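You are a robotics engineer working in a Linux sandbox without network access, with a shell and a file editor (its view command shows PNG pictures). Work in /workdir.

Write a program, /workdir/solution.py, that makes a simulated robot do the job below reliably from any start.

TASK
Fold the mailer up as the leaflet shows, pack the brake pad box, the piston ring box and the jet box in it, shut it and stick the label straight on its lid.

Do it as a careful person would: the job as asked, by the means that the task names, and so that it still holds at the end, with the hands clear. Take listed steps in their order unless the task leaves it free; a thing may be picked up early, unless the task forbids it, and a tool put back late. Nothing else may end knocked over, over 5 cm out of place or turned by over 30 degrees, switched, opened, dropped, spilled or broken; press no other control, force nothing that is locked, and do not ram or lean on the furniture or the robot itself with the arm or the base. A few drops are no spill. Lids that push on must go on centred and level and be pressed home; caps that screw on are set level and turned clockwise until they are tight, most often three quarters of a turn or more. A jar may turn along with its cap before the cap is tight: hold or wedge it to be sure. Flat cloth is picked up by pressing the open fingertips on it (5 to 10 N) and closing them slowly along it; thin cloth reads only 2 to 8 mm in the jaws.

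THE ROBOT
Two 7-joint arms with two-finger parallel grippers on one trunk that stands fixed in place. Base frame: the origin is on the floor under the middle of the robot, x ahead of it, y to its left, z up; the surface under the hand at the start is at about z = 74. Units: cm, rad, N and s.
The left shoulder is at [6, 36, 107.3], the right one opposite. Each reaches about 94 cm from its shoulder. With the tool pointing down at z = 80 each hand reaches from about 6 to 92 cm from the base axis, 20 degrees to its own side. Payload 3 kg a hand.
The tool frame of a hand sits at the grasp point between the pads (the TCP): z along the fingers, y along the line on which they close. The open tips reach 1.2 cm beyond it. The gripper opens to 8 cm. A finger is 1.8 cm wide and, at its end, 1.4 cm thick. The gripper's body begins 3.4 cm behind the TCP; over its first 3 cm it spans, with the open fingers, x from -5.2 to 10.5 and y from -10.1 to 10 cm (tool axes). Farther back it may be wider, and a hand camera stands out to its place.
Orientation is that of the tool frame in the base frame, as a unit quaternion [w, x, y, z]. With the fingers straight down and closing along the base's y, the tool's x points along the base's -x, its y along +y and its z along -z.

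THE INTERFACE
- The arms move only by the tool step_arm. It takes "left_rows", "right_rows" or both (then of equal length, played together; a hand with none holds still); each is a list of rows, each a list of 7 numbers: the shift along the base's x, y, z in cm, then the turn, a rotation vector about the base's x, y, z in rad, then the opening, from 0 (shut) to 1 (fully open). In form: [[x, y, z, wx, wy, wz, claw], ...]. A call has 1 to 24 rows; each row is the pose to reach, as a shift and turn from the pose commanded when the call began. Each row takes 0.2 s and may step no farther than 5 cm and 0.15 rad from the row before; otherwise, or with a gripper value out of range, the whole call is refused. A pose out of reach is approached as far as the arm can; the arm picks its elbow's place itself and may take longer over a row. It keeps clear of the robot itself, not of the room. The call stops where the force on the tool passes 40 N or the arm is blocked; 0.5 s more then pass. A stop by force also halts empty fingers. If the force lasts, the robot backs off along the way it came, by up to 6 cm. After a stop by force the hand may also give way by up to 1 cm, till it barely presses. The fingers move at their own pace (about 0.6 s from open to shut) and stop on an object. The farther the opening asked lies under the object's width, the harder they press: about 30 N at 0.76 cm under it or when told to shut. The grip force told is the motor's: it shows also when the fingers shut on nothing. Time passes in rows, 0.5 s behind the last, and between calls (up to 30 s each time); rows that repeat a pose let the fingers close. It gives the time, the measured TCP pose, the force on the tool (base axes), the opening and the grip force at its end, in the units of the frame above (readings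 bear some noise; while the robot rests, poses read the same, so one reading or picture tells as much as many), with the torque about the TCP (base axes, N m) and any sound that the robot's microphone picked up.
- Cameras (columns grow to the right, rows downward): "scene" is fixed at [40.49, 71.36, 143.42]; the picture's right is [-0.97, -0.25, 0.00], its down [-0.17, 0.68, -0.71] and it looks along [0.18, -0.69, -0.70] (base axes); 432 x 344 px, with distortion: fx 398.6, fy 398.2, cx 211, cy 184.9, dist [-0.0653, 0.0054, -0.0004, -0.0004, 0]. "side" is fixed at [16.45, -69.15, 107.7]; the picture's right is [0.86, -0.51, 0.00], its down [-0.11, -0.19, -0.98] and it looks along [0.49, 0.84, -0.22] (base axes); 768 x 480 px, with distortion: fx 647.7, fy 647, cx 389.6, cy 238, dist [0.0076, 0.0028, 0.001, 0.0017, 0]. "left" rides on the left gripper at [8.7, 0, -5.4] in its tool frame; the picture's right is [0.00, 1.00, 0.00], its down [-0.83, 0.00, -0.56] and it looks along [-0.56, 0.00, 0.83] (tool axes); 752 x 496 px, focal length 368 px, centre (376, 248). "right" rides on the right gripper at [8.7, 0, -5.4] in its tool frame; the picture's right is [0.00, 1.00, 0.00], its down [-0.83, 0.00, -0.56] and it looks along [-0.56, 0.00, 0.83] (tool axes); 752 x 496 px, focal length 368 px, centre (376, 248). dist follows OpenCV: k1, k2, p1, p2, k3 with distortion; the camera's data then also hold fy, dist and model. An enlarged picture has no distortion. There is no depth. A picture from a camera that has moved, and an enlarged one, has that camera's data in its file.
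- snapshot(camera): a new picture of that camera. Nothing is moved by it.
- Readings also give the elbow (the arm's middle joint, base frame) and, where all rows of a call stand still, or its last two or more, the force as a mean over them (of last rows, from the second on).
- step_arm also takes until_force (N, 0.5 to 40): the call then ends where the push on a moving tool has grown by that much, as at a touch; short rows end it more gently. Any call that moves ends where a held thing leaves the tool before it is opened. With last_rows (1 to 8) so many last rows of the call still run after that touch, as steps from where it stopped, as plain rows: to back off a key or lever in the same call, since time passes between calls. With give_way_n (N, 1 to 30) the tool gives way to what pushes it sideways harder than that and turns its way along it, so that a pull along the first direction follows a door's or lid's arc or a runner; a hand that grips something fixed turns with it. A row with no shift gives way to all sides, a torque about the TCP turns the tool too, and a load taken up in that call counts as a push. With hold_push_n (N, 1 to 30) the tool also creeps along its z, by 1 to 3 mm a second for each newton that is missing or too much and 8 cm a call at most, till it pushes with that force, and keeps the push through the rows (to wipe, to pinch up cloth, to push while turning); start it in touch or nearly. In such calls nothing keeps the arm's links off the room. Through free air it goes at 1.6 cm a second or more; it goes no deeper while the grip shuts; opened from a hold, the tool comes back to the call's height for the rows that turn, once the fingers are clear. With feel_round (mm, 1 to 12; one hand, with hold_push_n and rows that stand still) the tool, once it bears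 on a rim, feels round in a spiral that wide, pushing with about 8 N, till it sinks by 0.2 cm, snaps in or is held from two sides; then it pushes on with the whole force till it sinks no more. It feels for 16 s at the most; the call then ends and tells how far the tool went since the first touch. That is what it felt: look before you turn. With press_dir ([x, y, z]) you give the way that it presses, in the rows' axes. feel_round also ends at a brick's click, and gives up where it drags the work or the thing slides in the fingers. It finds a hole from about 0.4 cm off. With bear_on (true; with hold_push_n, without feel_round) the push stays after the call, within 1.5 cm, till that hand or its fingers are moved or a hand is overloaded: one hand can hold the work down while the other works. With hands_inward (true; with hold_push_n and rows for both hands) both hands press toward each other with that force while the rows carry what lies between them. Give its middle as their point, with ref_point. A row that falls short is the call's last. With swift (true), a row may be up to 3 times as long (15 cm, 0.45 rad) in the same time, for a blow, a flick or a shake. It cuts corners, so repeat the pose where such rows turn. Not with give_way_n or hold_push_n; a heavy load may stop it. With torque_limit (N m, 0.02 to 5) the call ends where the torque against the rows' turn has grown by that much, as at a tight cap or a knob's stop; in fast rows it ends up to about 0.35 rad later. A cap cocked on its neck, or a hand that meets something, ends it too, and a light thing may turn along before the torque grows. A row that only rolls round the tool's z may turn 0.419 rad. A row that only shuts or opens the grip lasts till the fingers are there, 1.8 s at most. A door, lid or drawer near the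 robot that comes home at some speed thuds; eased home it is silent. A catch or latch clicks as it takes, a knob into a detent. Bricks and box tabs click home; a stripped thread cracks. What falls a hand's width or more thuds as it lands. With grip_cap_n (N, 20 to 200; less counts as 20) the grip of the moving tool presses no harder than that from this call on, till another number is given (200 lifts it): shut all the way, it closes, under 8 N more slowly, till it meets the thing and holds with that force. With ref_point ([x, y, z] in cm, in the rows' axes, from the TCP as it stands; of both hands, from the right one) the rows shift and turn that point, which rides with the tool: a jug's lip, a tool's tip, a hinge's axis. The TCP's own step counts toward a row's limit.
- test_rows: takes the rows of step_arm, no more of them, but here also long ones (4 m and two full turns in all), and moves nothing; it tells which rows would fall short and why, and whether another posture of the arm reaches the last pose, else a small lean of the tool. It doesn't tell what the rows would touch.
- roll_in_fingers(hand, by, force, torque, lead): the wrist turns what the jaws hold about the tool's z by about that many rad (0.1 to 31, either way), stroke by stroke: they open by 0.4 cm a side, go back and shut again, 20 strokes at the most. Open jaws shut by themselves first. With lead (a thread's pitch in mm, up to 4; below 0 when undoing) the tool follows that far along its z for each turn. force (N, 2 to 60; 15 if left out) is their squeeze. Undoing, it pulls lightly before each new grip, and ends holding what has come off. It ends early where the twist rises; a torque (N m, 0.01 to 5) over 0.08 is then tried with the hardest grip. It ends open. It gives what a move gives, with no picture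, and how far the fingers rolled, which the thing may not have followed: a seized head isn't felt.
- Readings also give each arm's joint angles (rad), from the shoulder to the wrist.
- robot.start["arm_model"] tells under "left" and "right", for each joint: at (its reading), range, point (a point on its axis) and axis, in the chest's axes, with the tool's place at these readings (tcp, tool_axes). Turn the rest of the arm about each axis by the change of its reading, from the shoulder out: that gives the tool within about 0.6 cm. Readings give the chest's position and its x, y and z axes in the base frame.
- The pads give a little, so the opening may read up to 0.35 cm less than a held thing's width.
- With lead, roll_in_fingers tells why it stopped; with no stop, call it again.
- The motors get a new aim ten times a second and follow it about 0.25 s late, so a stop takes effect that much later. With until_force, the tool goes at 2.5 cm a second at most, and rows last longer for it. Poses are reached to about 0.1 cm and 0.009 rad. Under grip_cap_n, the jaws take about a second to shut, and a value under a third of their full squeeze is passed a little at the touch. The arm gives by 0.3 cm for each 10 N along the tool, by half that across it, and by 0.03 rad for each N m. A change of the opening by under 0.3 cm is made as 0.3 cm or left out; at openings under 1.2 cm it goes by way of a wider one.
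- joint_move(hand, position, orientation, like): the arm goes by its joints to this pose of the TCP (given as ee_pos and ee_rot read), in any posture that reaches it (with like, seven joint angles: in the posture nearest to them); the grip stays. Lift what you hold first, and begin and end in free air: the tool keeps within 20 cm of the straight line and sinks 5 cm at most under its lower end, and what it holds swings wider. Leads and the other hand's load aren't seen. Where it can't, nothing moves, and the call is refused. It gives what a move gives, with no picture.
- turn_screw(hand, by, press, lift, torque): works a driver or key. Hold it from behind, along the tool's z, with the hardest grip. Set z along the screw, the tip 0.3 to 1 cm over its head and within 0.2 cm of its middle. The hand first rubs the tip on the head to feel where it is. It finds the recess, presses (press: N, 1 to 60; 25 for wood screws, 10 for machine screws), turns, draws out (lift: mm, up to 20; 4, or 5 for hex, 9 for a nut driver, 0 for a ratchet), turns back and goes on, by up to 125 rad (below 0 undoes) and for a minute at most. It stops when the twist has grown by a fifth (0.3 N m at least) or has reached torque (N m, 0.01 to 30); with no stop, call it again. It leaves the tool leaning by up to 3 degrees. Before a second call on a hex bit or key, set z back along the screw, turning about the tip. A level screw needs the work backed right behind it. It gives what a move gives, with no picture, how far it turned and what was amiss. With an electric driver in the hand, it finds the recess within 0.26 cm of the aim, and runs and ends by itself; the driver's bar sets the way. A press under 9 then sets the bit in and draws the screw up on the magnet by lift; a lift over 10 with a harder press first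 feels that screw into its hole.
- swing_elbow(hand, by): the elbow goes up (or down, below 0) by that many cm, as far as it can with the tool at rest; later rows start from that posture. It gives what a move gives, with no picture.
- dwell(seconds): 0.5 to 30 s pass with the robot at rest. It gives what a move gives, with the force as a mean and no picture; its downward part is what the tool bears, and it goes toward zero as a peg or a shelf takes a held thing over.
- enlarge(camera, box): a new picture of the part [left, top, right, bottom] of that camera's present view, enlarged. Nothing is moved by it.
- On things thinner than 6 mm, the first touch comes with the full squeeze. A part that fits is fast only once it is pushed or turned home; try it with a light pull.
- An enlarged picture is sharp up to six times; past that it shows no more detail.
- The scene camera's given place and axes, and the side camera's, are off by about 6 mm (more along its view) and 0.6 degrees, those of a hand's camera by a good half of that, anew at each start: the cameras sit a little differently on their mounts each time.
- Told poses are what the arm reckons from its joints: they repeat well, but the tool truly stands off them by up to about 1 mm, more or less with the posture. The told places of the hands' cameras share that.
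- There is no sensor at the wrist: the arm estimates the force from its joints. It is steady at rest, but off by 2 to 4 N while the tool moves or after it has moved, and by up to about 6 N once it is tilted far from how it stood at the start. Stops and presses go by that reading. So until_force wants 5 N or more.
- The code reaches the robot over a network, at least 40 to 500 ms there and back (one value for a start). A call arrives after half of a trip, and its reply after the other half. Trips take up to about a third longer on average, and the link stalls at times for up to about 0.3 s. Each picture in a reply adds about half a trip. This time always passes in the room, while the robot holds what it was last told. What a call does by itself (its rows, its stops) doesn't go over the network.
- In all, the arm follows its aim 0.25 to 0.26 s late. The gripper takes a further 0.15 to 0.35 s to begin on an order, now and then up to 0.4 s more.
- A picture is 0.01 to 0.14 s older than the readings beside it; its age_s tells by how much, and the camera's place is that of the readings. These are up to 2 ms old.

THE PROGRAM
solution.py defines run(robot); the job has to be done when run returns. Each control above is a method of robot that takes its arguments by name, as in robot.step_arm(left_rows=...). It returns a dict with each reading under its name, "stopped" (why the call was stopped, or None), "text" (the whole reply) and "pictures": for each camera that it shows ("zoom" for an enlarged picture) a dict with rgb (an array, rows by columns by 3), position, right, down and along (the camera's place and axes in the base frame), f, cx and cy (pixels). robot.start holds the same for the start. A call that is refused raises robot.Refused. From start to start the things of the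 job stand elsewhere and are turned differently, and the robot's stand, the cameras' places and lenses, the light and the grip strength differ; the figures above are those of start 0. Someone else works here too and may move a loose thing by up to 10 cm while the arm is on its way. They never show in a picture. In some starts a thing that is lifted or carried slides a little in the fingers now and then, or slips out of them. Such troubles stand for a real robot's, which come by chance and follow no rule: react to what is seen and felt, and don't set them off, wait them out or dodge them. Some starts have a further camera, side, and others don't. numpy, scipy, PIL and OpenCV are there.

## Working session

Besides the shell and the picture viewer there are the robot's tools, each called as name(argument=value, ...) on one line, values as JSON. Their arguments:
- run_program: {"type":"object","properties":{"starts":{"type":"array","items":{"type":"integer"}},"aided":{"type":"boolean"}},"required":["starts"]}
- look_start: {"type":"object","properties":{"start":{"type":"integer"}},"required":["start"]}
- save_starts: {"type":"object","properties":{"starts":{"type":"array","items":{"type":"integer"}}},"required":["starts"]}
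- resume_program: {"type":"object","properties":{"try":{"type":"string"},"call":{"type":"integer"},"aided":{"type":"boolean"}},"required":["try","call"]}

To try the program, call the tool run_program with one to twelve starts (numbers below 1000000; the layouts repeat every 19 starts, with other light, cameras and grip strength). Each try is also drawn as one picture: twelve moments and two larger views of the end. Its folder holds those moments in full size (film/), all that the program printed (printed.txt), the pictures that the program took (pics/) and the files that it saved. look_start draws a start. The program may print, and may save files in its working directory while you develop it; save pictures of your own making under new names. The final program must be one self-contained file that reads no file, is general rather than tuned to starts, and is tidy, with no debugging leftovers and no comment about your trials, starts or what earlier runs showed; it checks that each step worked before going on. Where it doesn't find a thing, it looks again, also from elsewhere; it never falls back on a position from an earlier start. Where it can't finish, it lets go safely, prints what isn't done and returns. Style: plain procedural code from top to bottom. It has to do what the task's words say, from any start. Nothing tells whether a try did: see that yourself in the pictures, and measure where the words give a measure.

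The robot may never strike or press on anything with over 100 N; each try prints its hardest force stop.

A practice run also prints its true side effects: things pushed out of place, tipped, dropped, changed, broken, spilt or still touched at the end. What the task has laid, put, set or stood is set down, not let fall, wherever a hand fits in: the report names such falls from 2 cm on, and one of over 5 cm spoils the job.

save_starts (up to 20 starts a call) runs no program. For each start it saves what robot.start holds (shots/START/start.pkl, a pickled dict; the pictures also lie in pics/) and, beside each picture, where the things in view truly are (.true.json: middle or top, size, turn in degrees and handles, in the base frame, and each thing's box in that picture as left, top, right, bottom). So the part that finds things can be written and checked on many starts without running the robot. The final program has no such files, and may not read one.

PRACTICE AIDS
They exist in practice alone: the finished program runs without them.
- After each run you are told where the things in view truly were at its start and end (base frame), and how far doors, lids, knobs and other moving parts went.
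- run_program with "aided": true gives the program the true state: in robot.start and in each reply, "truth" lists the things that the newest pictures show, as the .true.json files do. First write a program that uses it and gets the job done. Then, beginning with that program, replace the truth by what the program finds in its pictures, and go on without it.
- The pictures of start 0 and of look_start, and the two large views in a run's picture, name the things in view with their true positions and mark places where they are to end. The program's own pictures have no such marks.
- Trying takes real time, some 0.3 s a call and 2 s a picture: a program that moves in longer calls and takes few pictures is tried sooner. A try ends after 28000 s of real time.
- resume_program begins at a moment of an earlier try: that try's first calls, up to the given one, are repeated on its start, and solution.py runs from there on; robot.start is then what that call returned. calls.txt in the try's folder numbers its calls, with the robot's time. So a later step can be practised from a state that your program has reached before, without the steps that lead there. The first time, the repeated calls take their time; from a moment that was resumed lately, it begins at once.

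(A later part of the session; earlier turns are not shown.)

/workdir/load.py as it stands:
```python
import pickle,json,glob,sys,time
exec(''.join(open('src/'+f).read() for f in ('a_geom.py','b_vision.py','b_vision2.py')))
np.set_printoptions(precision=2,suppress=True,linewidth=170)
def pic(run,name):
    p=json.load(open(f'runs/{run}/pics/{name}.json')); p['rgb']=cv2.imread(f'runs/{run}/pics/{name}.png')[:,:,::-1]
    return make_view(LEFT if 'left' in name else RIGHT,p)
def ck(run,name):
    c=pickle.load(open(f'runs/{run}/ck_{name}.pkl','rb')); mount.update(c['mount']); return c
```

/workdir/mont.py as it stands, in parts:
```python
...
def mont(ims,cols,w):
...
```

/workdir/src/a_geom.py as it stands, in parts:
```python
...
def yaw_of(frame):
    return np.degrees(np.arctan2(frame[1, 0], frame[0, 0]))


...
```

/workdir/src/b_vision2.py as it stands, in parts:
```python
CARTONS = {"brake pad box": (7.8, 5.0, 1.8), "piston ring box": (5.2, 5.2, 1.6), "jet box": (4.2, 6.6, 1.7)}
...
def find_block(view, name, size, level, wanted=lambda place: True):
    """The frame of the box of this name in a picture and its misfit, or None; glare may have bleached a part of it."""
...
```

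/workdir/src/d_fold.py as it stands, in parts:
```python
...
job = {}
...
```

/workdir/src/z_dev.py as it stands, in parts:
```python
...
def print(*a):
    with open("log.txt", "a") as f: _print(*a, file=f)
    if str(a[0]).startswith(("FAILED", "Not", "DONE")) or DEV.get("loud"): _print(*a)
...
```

```bash
cd /workdir && ls runs/080_start26/pics | grep png | tr '\n' ' ' | tail -c 900; echo; cat mont.py; sed -n 1,60p src/b_vision.py; cat src/z_dev.py
```

```text
g 193_zoom.png 205_left.png 206_zoom.png 218_zoom.png 221_right.png 222_zoom.png 239_zoom.png 241_zoom.png 246_zoom.png 248_zoom.png 251_zoom.png 255_zoom.png 262_zoom.png 265_zoom.png 269_left.png 270_zoom.png 287_zoom.png 289_zoom.png 293_zoom.png 295_zoom.png 298_zoom.png 303_zoom.png 312_left.png 314_left.png 315_zoom.png 317_left.png 319_left.png 321_zoom.png 332_zoom.png 337_left.png 339_left.png 340_zoom.png 347_zoom.png 352_left.png 354_left.png 355_zoom.png 357_left.png 359_left.png 361_zoom.png 372_left.png 374_left.png 376_left.png 378_left.png 379_zoom.png 382_left.png 384_left.png 386_zoom.png 393_left.png 395_left.png 396_zoom.png 399_left.png 401_left.png 403_zoom.png 409_left.png 411_left.png 413_left.png 415_left.png 417_left.png 418_zoom.png 421_left.png 423_left.png 425_zoom.png 435_zoom.png 440_left.png 442_left.png 444_left.png 446_left.png 448_left.png 449_zoom.png 
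import sys,pickle,numpy as np,cv2
def mont(ims,cols,w):
    out=[]
    for im in ims:
        h=int(w*0.66)
        s=min(w/im.shape[1],h/im.shape[0])
        r=cv2.resize(im,None,fx=s,fy=s,interpolation=cv2.INTER_AREA)
        c=np.zeros((h,w,3),np.uint8); c[:r.shape[0],:r.shape[1]]=r[:h,:w]; out.append(c)
    while len(out)%cols: out.append(np.zeros_like(out[0]))
    return np.vstack([np.hstack(out[i:i+cols]) for i in range(0,len(out),cols)])
if __name__=='__main__':
    for cam in ['scene','side','left','right']:
        ims=[pickle.load(open(f'shots/{s}/start.pkl','rb'))['pictures'][cam]['rgb'][:,:,::-1] for s in range(19)]
        cv2.imwrite(f'v/all_{cam}.png',mont(ims,4,480))


# ---------------------------------------------------------------- pictures

FINGER_ROW = 0.68
MOUNT_ERROR = vec(0.3, 0.3, 0.3, 0.006, 0.006, 0.006)
mount = {LEFT: np.zeros(6), RIGHT: np.zeros(6)}


def make_view(hand, picture):
    axes = np.stack([picture["right"], picture["down"], picture["along"]], 1).astype(float)
    rgb = np.asarray(picture["rgb"], np.float32)
    return {"hand": hand, "told": pose(picture["position"], axes), "f": picture["f"],
            "centre": vec(picture["cx"], picture["cy"]) - 0.5, "rgb": rgb,
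            "light": cv2.GaussianBlur(rgb @ np.float32([0.5, 0.4, 0.1]), (0, 0), 0.8) + 12}


def camera_pose(view, correction=None):
    correction = mount[view["hand"]] if correction is None else correction
    return view["told"] @ pose(correction[:3], cv2.Rodrigues(correction[3:])[0])


def project(view, points, correction=None):
    local = apply(inverse(camera_pose(view, correction)), points)
    return view["centre"] + view["f"] * local[..., :2] / np.maximum(local[..., 2:], 1e-3)


def in_sight(view, pixels, margin=3):
    """Which pixels lie in the picture and above the hand's own fingers."""
    rows, columns = view["light"].shape
    return ((pixels[..., 0] > margin) & (pixels[..., 0] < columns - 1 - margin)
            & (pixels[..., 1] > margin) & (pixels[..., 1] < rows * FINGER_ROW))


def sample(image, pixels):
    pixels = np.asarray(pixels, np.float32)
    return cv2.remap(image, pixels[..., 0], pixels[..., 1], cv2.INTER_LINEAR, borderMode=cv2.BORDER_REPLICATE)


def plan_view(view, layer, frame, xs, ys):
    """The picture laid out on a plane, rows along its x, and the part that was in sight."""
    grid = np.stack([*np.meshgrid(xs, ys, indexing="ij"), np.zeros((len(xs), len(ys)))], -1)
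    pixels = project(view, apply(frame, grid))
    return sample(view[layer], pixels), in_sight(view, pixels)


def find_steps(view, pixels, normals, reach, either_way):
    """For each point, the way along its normal to the clearest step down in light, and that step."""
    offsets = np.arange(-reach - 1, reach + 1.01, 0.5)
    profile = sample(view["light"], pixels[:, None] + offsets[:, None] * normals[:, None])
    drop = (profile[:, :-4] - profile[:, 4:]) / profile.mean(1, keepdims=True)
    drop = np.where(either_way[:, None], np.abs(drop), drop)
    offsets = offsets[2:-2]
    best = (drop * (1 - 0.5 * (offsets / reach) ** 2)).argmax(1).clip(1, len(offsets) - 2)
    low, peak, high = (drop[np.arange(len(best)), best + k] for k in (-1, 0, 1))
    fine = (0.5 * (low - high) / np.minimum(low - 2 * peak + high, -1e-6)).clip(-1, 1)
    return offsets[best] + 0.5 * fine, peak


def fit_edges(views, model, guess, spread, reaches=(12, 8, 5, 3, 2), step=0.12):


# ---------------------------------------------------------------- dev only
import pickle, base64, zlib, traceback
np.set_printoptions(precision=1, suppress=True, linewidth=200)
_print = print
def print(*a):
    with open("log.txt", "a") as f: _print(*a, file=f)
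    if str(a[0]).startswith(("FAILED", "Not", "DONE")) or DEV.get("loud"): _print(*a)
DEV = {"n": 0, "ims": [], "cams": {}}
ABBR = {"front wall": "F", "back wall": "B", "lid": "lid", "tuck flap": "flap"}
for _s in ("left", "right"):
    for _k, _v in (("front ear", "fe"), ("back ear", "be"), ("outer wall", "o"), ("wall top", "t"), ("inner wall", "i"), ("lid wing", "w")):
        ABBR[_s + " " + _k] = _s[0].upper() + _v


class Counter:
    def __init__(self, robot): self.r = robot; self.Refused = robot.Refused; self.start = robot.start
    def __getattr__(self, name):
        def call(**kw):
            out = getattr(self.r, name)(**kw); DEV["n"] += 1
            if name in ("step_arm", "joint_move", "swing_elbow"):
                with open("joints.txt", "a") as f:
                    _print(DEV["n"], traceback.extract_stack()[-4].name, *np.round(np.concatenate([out[h + k] for h in ("left", "right") for k in ("_joint angles", "_ee_pos", "_ee_rot")]), 3).tolist(), file=f)
                lines = [l for l in out["text"].split("\n") if l and not l.startswith(("clock", "left_", "right_", "chest", "left joints", "right joints", "truth"))]
                t = " ".join(lines)
                if (out["stopped"] and "until_force" not in kw) or any(w in t for w in ("short", "sound", "heard", "click", "thud")):
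                    print("  #%d" % DEV["n"], (out["stopped"] or "")[:70], t.replace(out["stopped"] or "@", "").replace("; the commanded pose is now the measured one", "")[:200])
            return out
        return call


def note(tag, pic=True, at=(0, 0, 7), r=22, **kw):
    if not DEV.get("notes", True): return
    robot = state["robot"]; name = DEV.get("cam", "side")
    c = DEV["cams"].get(name) or DEV["cams"]["scene"]; name = name if name in DEV["cams"] else "scene"
    p = apply(job["box"], at) - c["position"]; z = p @ c["along"]
    u = vec(c["cx"] + c["f"] * (p @ c["right"]) / z, c["cy"] + c["f"] * (p @ c["down"]) / z); s = r * c["f"] / z
    H, W = c["size"]; b = [max(0, u[0] - s), max(0, u[1] - s * .68), min(W, u[0] + s), min(H, u[1] + s * .68)]
    o = robot.enlarge(camera=name, box=[int(x) for x in b]); tr = o.get("truth", []); DEV["truth"] = {t["name"]: t for t in tr}
    txt = " ".join("%s=%.0f" % (ABBR.get(t["name"][7:], t["name"]), t["now"]) for t in sorted(tr, key=lambda t: t["name"]) if abs(t.get("now", 0)) > 1.5)
    txt = " ".join(w for w in txt.split() if w not in ("Li=98", "Ri=98", "Lo=90", "Ro=90", "Lt=81", "Rt=81", "Lbe=90", "Rbe=90", "Lfe=90", "Rfe=90", "F=90"))
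    m = DEV["truth"].get("mailer")
    if m: txt += " M=%s" % np.array([*apply(inverse(job["box"]), m["centre"]), wrap(m["yaw"] + 90 - yaw_of(job["box"]), 180), m["tilt"]])
    if m and DEV.get("boxes"):
        F = upright(*m["centre"][:2], 74, yaw_of(job["box"]) + wrap(m["yaw"] + 90 - yaw_of(job["box"]), 180))
        txt += " " + " ".join("%s%s" % (k[0], np.round(apply(inverse(F), DEV["truth"][k]["centre"]), 2).tolist()) for k in CARTONS if k in DEV["truth"] and in_mailer(DEV["truth"][k]["centre"]))
    print("[%d] %s: %s | L%s %.2f R%s %.2f" % (DEV["n"], tag, txt, np.round(force(LEFT)).astype(int), opening(LEFT), np.round(force(RIGHT)).astype(int), opening(RIGHT)),
          *["%s=%s" % (k, np.round(v, 2)) for k, v in kw.items()])
    save_ck(str(DEV["n"]))
    if pic:
        im = cv2.resize(np.ascontiguousarray(o["pictures"]["zoom"]["rgb"][:, :, ::-1]), (440, 300), interpolation=cv2.INTER_AREA)
        cv2.putText(im, "%d %s" % (DEV["n"], tag), (4, 16), 0, 0.55, (0, 255, 255), 1, cv2.LINE_AA)
        DEV["ims"].append(im); k = (len(DEV["ims"]) - 1) // 9; I = DEV["ims"][k * 9:]; I = I + [I[0] * 0] * (-len(I) % 3)
        cv2.imwrite("m%d.jpg" % k, np.vstack([np.hstack(I[i:i + 3]) for i in range(0, len(I), 3)]))


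def run(robot):
    if RESUME:
        ck = pickle.loads(zlib.decompress(base64.b64decode(RESUME)))
        DEV.update(n=ck["n"], cams=ck["cams"]); begin(Counter(robot))
        job.update(ck["job"]); mount.update(ck["mount"]); aim.update(ck["aim"]); jaws.update(ck["jaws"]); pins.update(ck.get("pins", {}))
    else:
        for k in ("side", "scene"):
            p = robot.start["pictures"].get(k)
            if p: DEV["cams"][k] = {**{q: np.array(p[q], float) for q in ("position", "right", "down", "along", "f", "cx", "cy")}, "size": p["rgb"].shape[:2]}
        begin(Counter(robot))
    DEV.update(OPTS)
    for name in STAGES:
        try: eval(name if "(" in name else name + "()")
        except (Failed, robot.Refused) as e:
            print("FAILED in", name, e, [f.lineno for f in traceback.extract_tb(e.__traceback__)][2:]); DEV["notes"] = True; note("failed"); return
        save_ck("".join(ch for ch in name.replace(" ", "2") if ch.isalnum() or ch in "_-"))


    print("DONE", DEV["n"])


def save_ck(name):
    pickle.dump(dict(n=DEV["n"], cams=DEV["cams"], job={k: v for k, v in job.items() if k != "survey"}, mount=mount, aim=aim, jaws=jaws, pins=pins), open("ck_%s.pkl" % name, "wb"))


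def arms(tag=""):
    r = state["reply"]
    print(tag, *["%s j%s e%s f%s" % (n[0], np.round(r[n + "_joint angles"], 2).tolist(), np.round(r[n + "_elbow"]).astype(int), np.round(r[n + "_contact_force"]).astype(int)) for n in ("left", "right")])
```

```bash
cd /workdir && cat > /tmp/m.py <<'E'
import sys; sys.path.insert(0,'/workdir')
from mont import *
R='runs/080_start26/pics/'
names='372_left 374_left 376_left 378_left 393_left 395_left 411_left 413_left 442_left 444_left 446_left 448_left'.split()
ims=[]
for n in names:
    im=cv2.imread(R+n+'.png'); cv2.putText(im,n,(5,25),0,0.9,(0,255,255),2); ims.append(im)
cv2.imwrite('v/a.png',mont(ims,3,560))
E
python3 /tmp/m.py; cat > /tmp/t.py <<'E'
exec(open('load.py').read())
c=ck('080_start26','402'); job=c['job']; level=job['box'][2,3]
import itertools
for n in '374_left 376_left 378_left 395_left 411_left 413_left 415_left 417_left 442_left 444_left 446_left 448_left'.split():
    v=pic('080_start26',n)
    out=[]
    for size in ((5.2,5.2,1.6),(1.6,5.2,5.2)):
        f=find_block(v,'piston ring box',size,level,lambda p:p[1]>8 and p[0]<95)
        out.append(None if not f else (np.round(f[0][:2,3],1),round(yaw_of(f[0])),round(f[1],2)))
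    print(n,np.round(v['told'][:3,3]),out)
E
python3 /tmp/t.py
```

```text
374_left [ 50.  22. 119.] [(array([72.8, 20.5]), 45, np.float64(0.07)), None]
376_left [ 42.  17. 119.] [(array([73.1, 20.8]), -44, np.float64(0.06)), None]
378_left [ 58.   5. 119.] [(array([72.5, 21.2]), -45, np.float64(0.08)), None]
395_left [ 50.  22. 119.] [(array([72.7, 20.7]), -37, np.float64(0.08)), None]
411_left [ 50.  22. 119.] [(array([74.3, 22. ]), -6, np.float64(0.77)), (array([73.2, 22. ]), 70, np.float64(0.07))]
413_left [ 41.  17. 119.] [(array([74.6, 22.2]), -2, np.float64(0.76)), (array([73.1, 22. ]), 70, np.float64(0.08))]
415_left [ 58.   5. 119.] [(array([73.9, 22.9]), 59, np.float64(0.56)), (array([73.1, 22. ]), 72, np.float64(0.06))]
417_left [ 57.  33. 119.] [None, (array([73.2, 22. ]), 73, np.float64(0.09))]
442_left [ 50.  22. 119.] [(array([74.3, 22. ]), 85, np.float64(0.79)), (array([73.2, 22. ]), 71, np.float64(0.06))]
444_left [ 41.  17. 119.] [(array([74.6, 22.2]), -2, np.float64(0.74)), (array([73.1, 22. ]), 70, np.float64(0.08))]
446_left [ 58.   5. 119.] [(array([73.9, 22.8]), -6, np.float64(0.56)), (array([73.2, 22. ]), 72, np.float64(0.07))]
448_left [ 57.  33. 119.] [None, (array([73.1, 22. ]), 73, np.float64(0.08))]
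```

View /workdir/v/a.png

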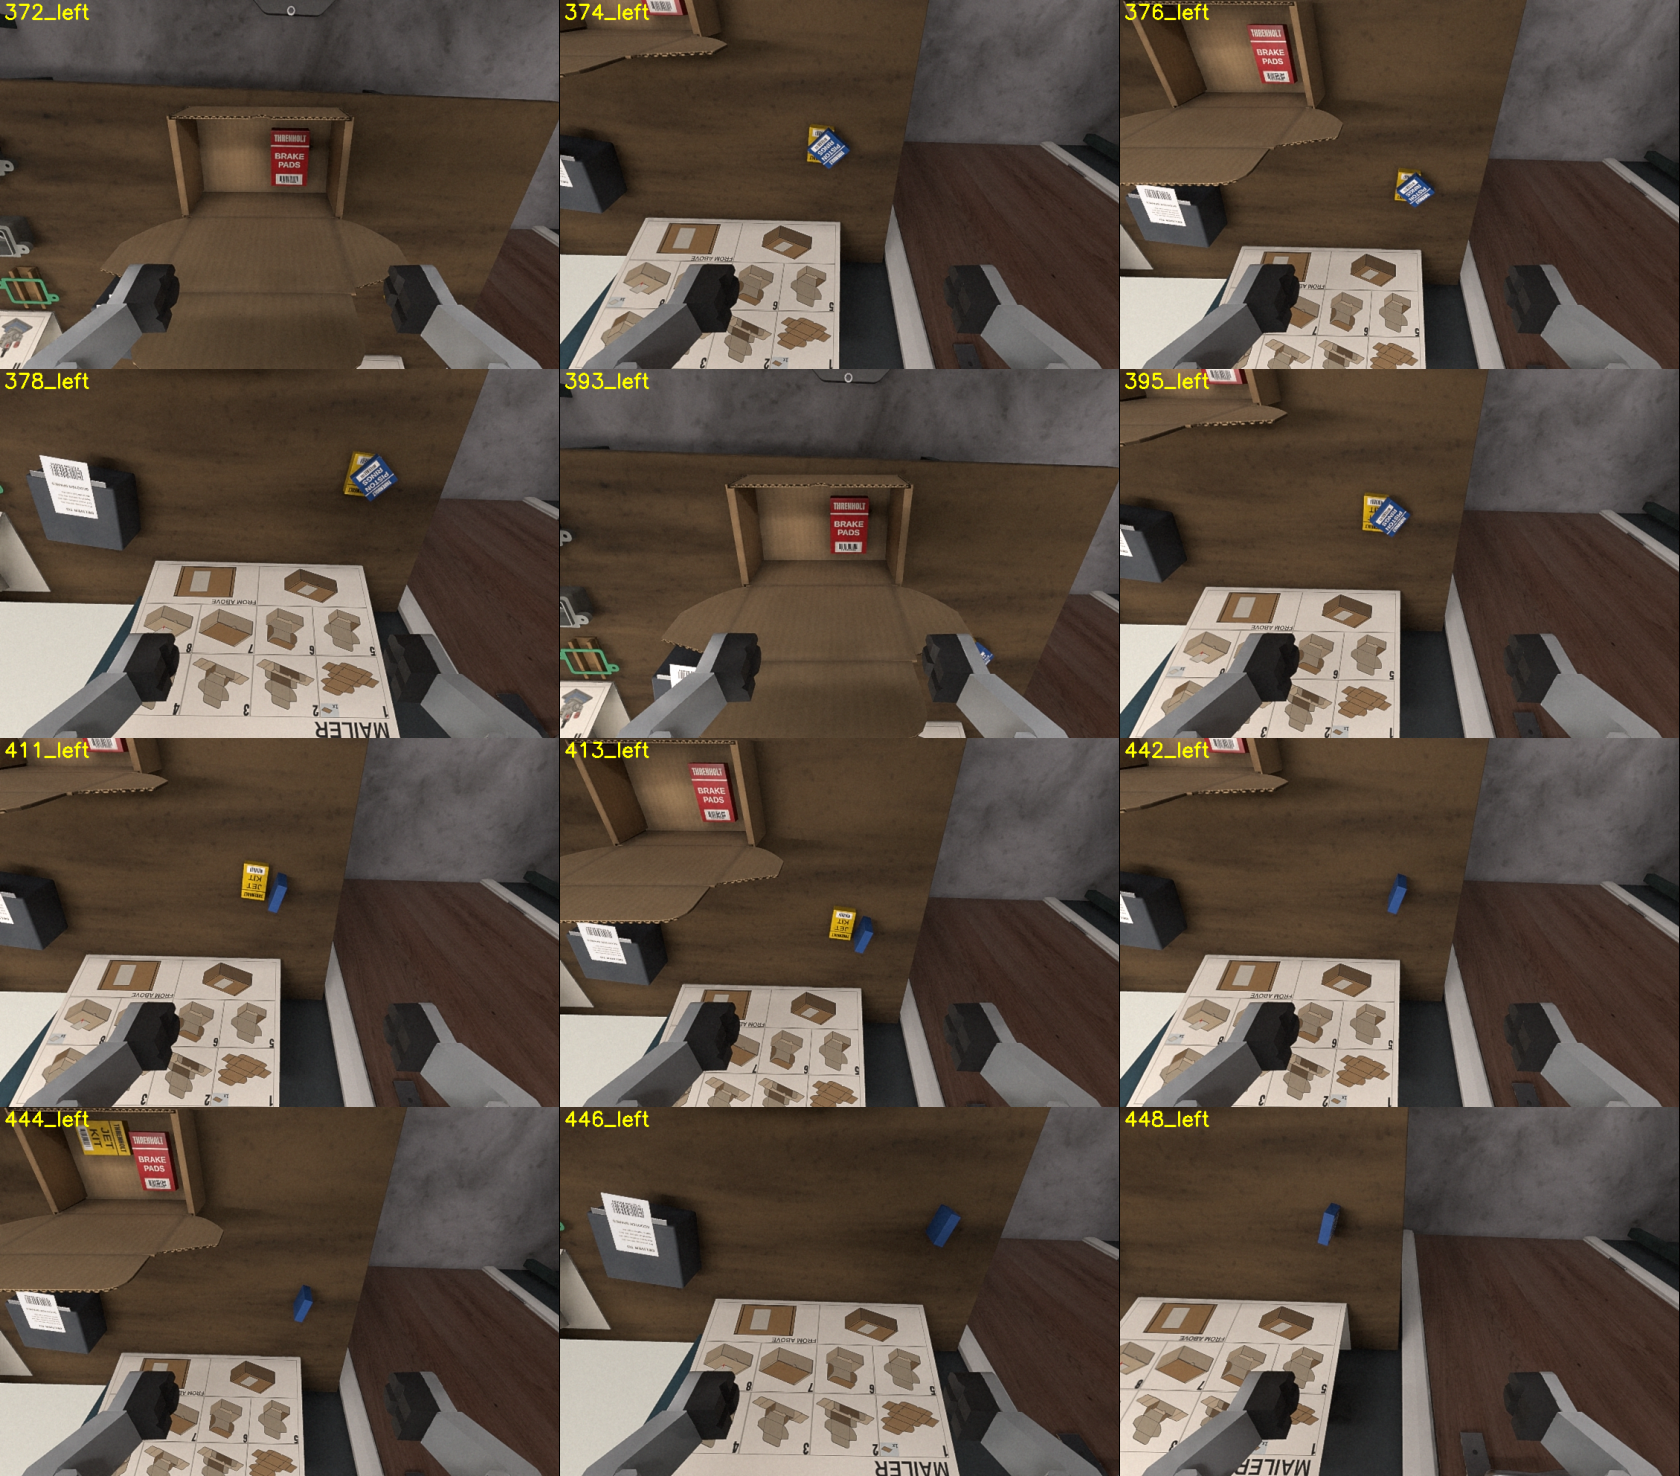

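```bash
cd /workdir && cat > /tmp/t.py <<'E'
exec(open('load.py').read())
c=ck('080_start26','402'); job=c['job']; level=job['box'][2,3]
for n,name in [(n,'piston ring box') for n in '357_left 359_left 382_left 384_left 399_left 401_left'.split()]+[(n,'jet box') for n in '374_left 376_left 378_left 395_left 421_left 423_left'.split()]+[(n,'brake pad box') for n in '317_left 319_left'.split()]:
    v=pic('080_start26',n)
    out=[]
    for up in (0,0.9,1.7):
        f=find_block(v,name,CARTONS[name],level+up,lambda p:p[1]>8 and p[0]<95)
        out.append(None if not f else (np.round(f[0][:2,3],1).tolist(),round(yaw_of(f[0])),round(float(f[1]),2)))
    print(n,name[:3],np.round(v['told'][:3,3]),out)
E
python3 /tmp/t.py; grep -n "find_block" src/*.py | cut -c1-140; grep -h "hover" runs/08*/log.txt runs/07[56]*/log.txt | sed 's/.*misfit=//' | sort -n | tr '\n' ' '; grep -h "label on lid" runs/080*/log.txt | sed 's/.*| //'; cat > /tmp/m.py <<'E'
import sys; sys.path.insert(0,'/workdir')
from mont import *
R='runs/080_start26/pics/'
names='382_left 384_left 399_left 401_left 421_left 423_left'.split()
ims=[]
for n in names:
    im=cv2.imread(R+n+'.png'); cv2.putText(im,n,(5,25),0,0.9,(0,255,255),2); ims.append(im)
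cv2.imwrite('v/a.png',mont(ims,3,500))
E
python3 /tmp/m.py
```

```text
357_left pis [67. 29. 93.] [([77.5, 27.8], 87, 0.04), ([77.0, 27.8], 87, 0.06), ([76.6, 27.9], 87, 0.08)]
359_left pis [67. 29. 86.] [([77.4, 27.8], 87, 0.03), ([76.7, 27.9], 87, 0.07), ([76.0, 27.9], 87, 0.11)]
382_left pis [80. 28. 93.] [([71.1, 19.7], -43, 0.04), ([71.5, 20.1], 47, 0.02), ([71.9, 20.4], -43, 0.04)]
384_left pis [63. 27. 86.] [([73.3, 19.5], 46, 0.1), ([72.6, 20.1], 46, 0.05), ([71.9, 20.6], -44, 0.04)]
399_left pis [79. 29. 93.] [([71.3, 19.8], -45, 0.13), ([71.6, 20.2], -45, 0.12), ([71.9, 20.6], -45, 0.11)]
401_left pis [64. 27. 86.] [([73.3, 19.6], -41, 0.38), ([72.6, 20.2], -41, 0.35), ([72.0, 20.7], -41, 0.33)]
374_left jet [ 50.  22. 119.] [None, None, None]
376_left jet [ 42.  17. 119.] [None, None, None]
378_left jet [ 58.   5. 119.] [([71.9, 18.3], 89, 0.25), ([71.6, 18.1], 89, 0.24), ([71.3, 17.8], 88, 0.24)]
395_left jet [ 50.  22. 119.] [([71.7, 17.9], 84, 0.14), ([71.3, 17.9], 84, 0.14), ([70.9, 18.0], 84, 0.14)]
421_left jet [73. 26. 93.] [([71.9, 17.8], 82, 0.18), ([71.9, 18.2], 81, 0.17), ([71.9, 18.5], 80, 0.18)]
423_left jet [73. 26. 86.] [([71.6, 17.5], 79, 0.41), ([71.7, 18.1], 76, 0.34), ([71.7, 18.6], 72, 0.28)]
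317_left bra [63. 27. 94.] [([71.4, 26.3], -7, 0.03), ([71.1, 26.3], -7, 0.06), ([70.8, 26.4], -7, 0.09)]
319_left bra [63. 27. 87.] [([71.4, 26.3], -7, 0.03), ([70.9, 26.4], -7, 0.08), ([70.4, 26.4], -7, 0.14)]
src/b_vision2.py:68:def find_block(view, name, size, level, wanted=lambda place: True):
src/e_pack.py:145:            fit = None if name in found else find_block(view, name, CARTONS[name], level, wanted)
src/e_pack.py:161:        fit = find_block(look(LEFT), name, CARTONS[name], job["box"][2, 3], near)
src/e_pack.py:228:        missing = [name for name in CARTONS if not find_block(view, name, CARTONS[name], job["box"][2, 3] + CARD, in_maile
0.02 0.02 0.02 0.02 0.02 0.02 0.02 0.02 0.02 0.02 0.02 0.02 0.02 0.02 0.02 0.02 0.02 0.02 0.02 0.03 0.03 0.03 0.03 0.03 0.03 0.03 0.03 0.03 0.03 0.03 0.03 0.03 0.03 0.03 0.03 0.03 0.03 0.03 0.03 0.03 0.03 0.03 0.03 0.03 0.03 0.03 0.03 0.03 0.03 0.03 0.03 0.03 0.03 0.03 0.03 0.03 0.03 0.03 0.03 0.03 0.04 0.04 0.04 0.04 0.04 0.05 0.1 0.38 0.41 L[ 0  1 -3] 8.01 R[-2  2 -1] 7.97 xy=[-0.1 -0.1] yaw=-0.57 share=1.0
L[ 0 -1  0] 7.99 R[-1 -2 -2] 7.99 xy=[-0.1  0.1] yaw=-0.06 share=1.0
L[ 1 -1  0] 7.98 R[ 2 -2 -2] 8.00 xy=[-0.7  0.1] yaw=-1.29 share=1.0
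L[0 0 0] 7.98 R[0 0 0] 7.98 xy=[0.1 0.1] yaw=-0.07 share=1.0
L[-2  0 -1] 8.01 R[ 3  0 -1] 7.96 xy=[ 0.1 -0.1] yaw=-1.11 share=1.0
L[ 1  2 -1] 7.96 R[-2  1 -2] 7.96 xy=[0.1 0. ] yaw=-0.58 share=1.0
L[ 0 -2 -4] 7.94 R[2 1 0] 8.00 xy=[0.1 0.1] yaw=-0.11 share=1.0
```

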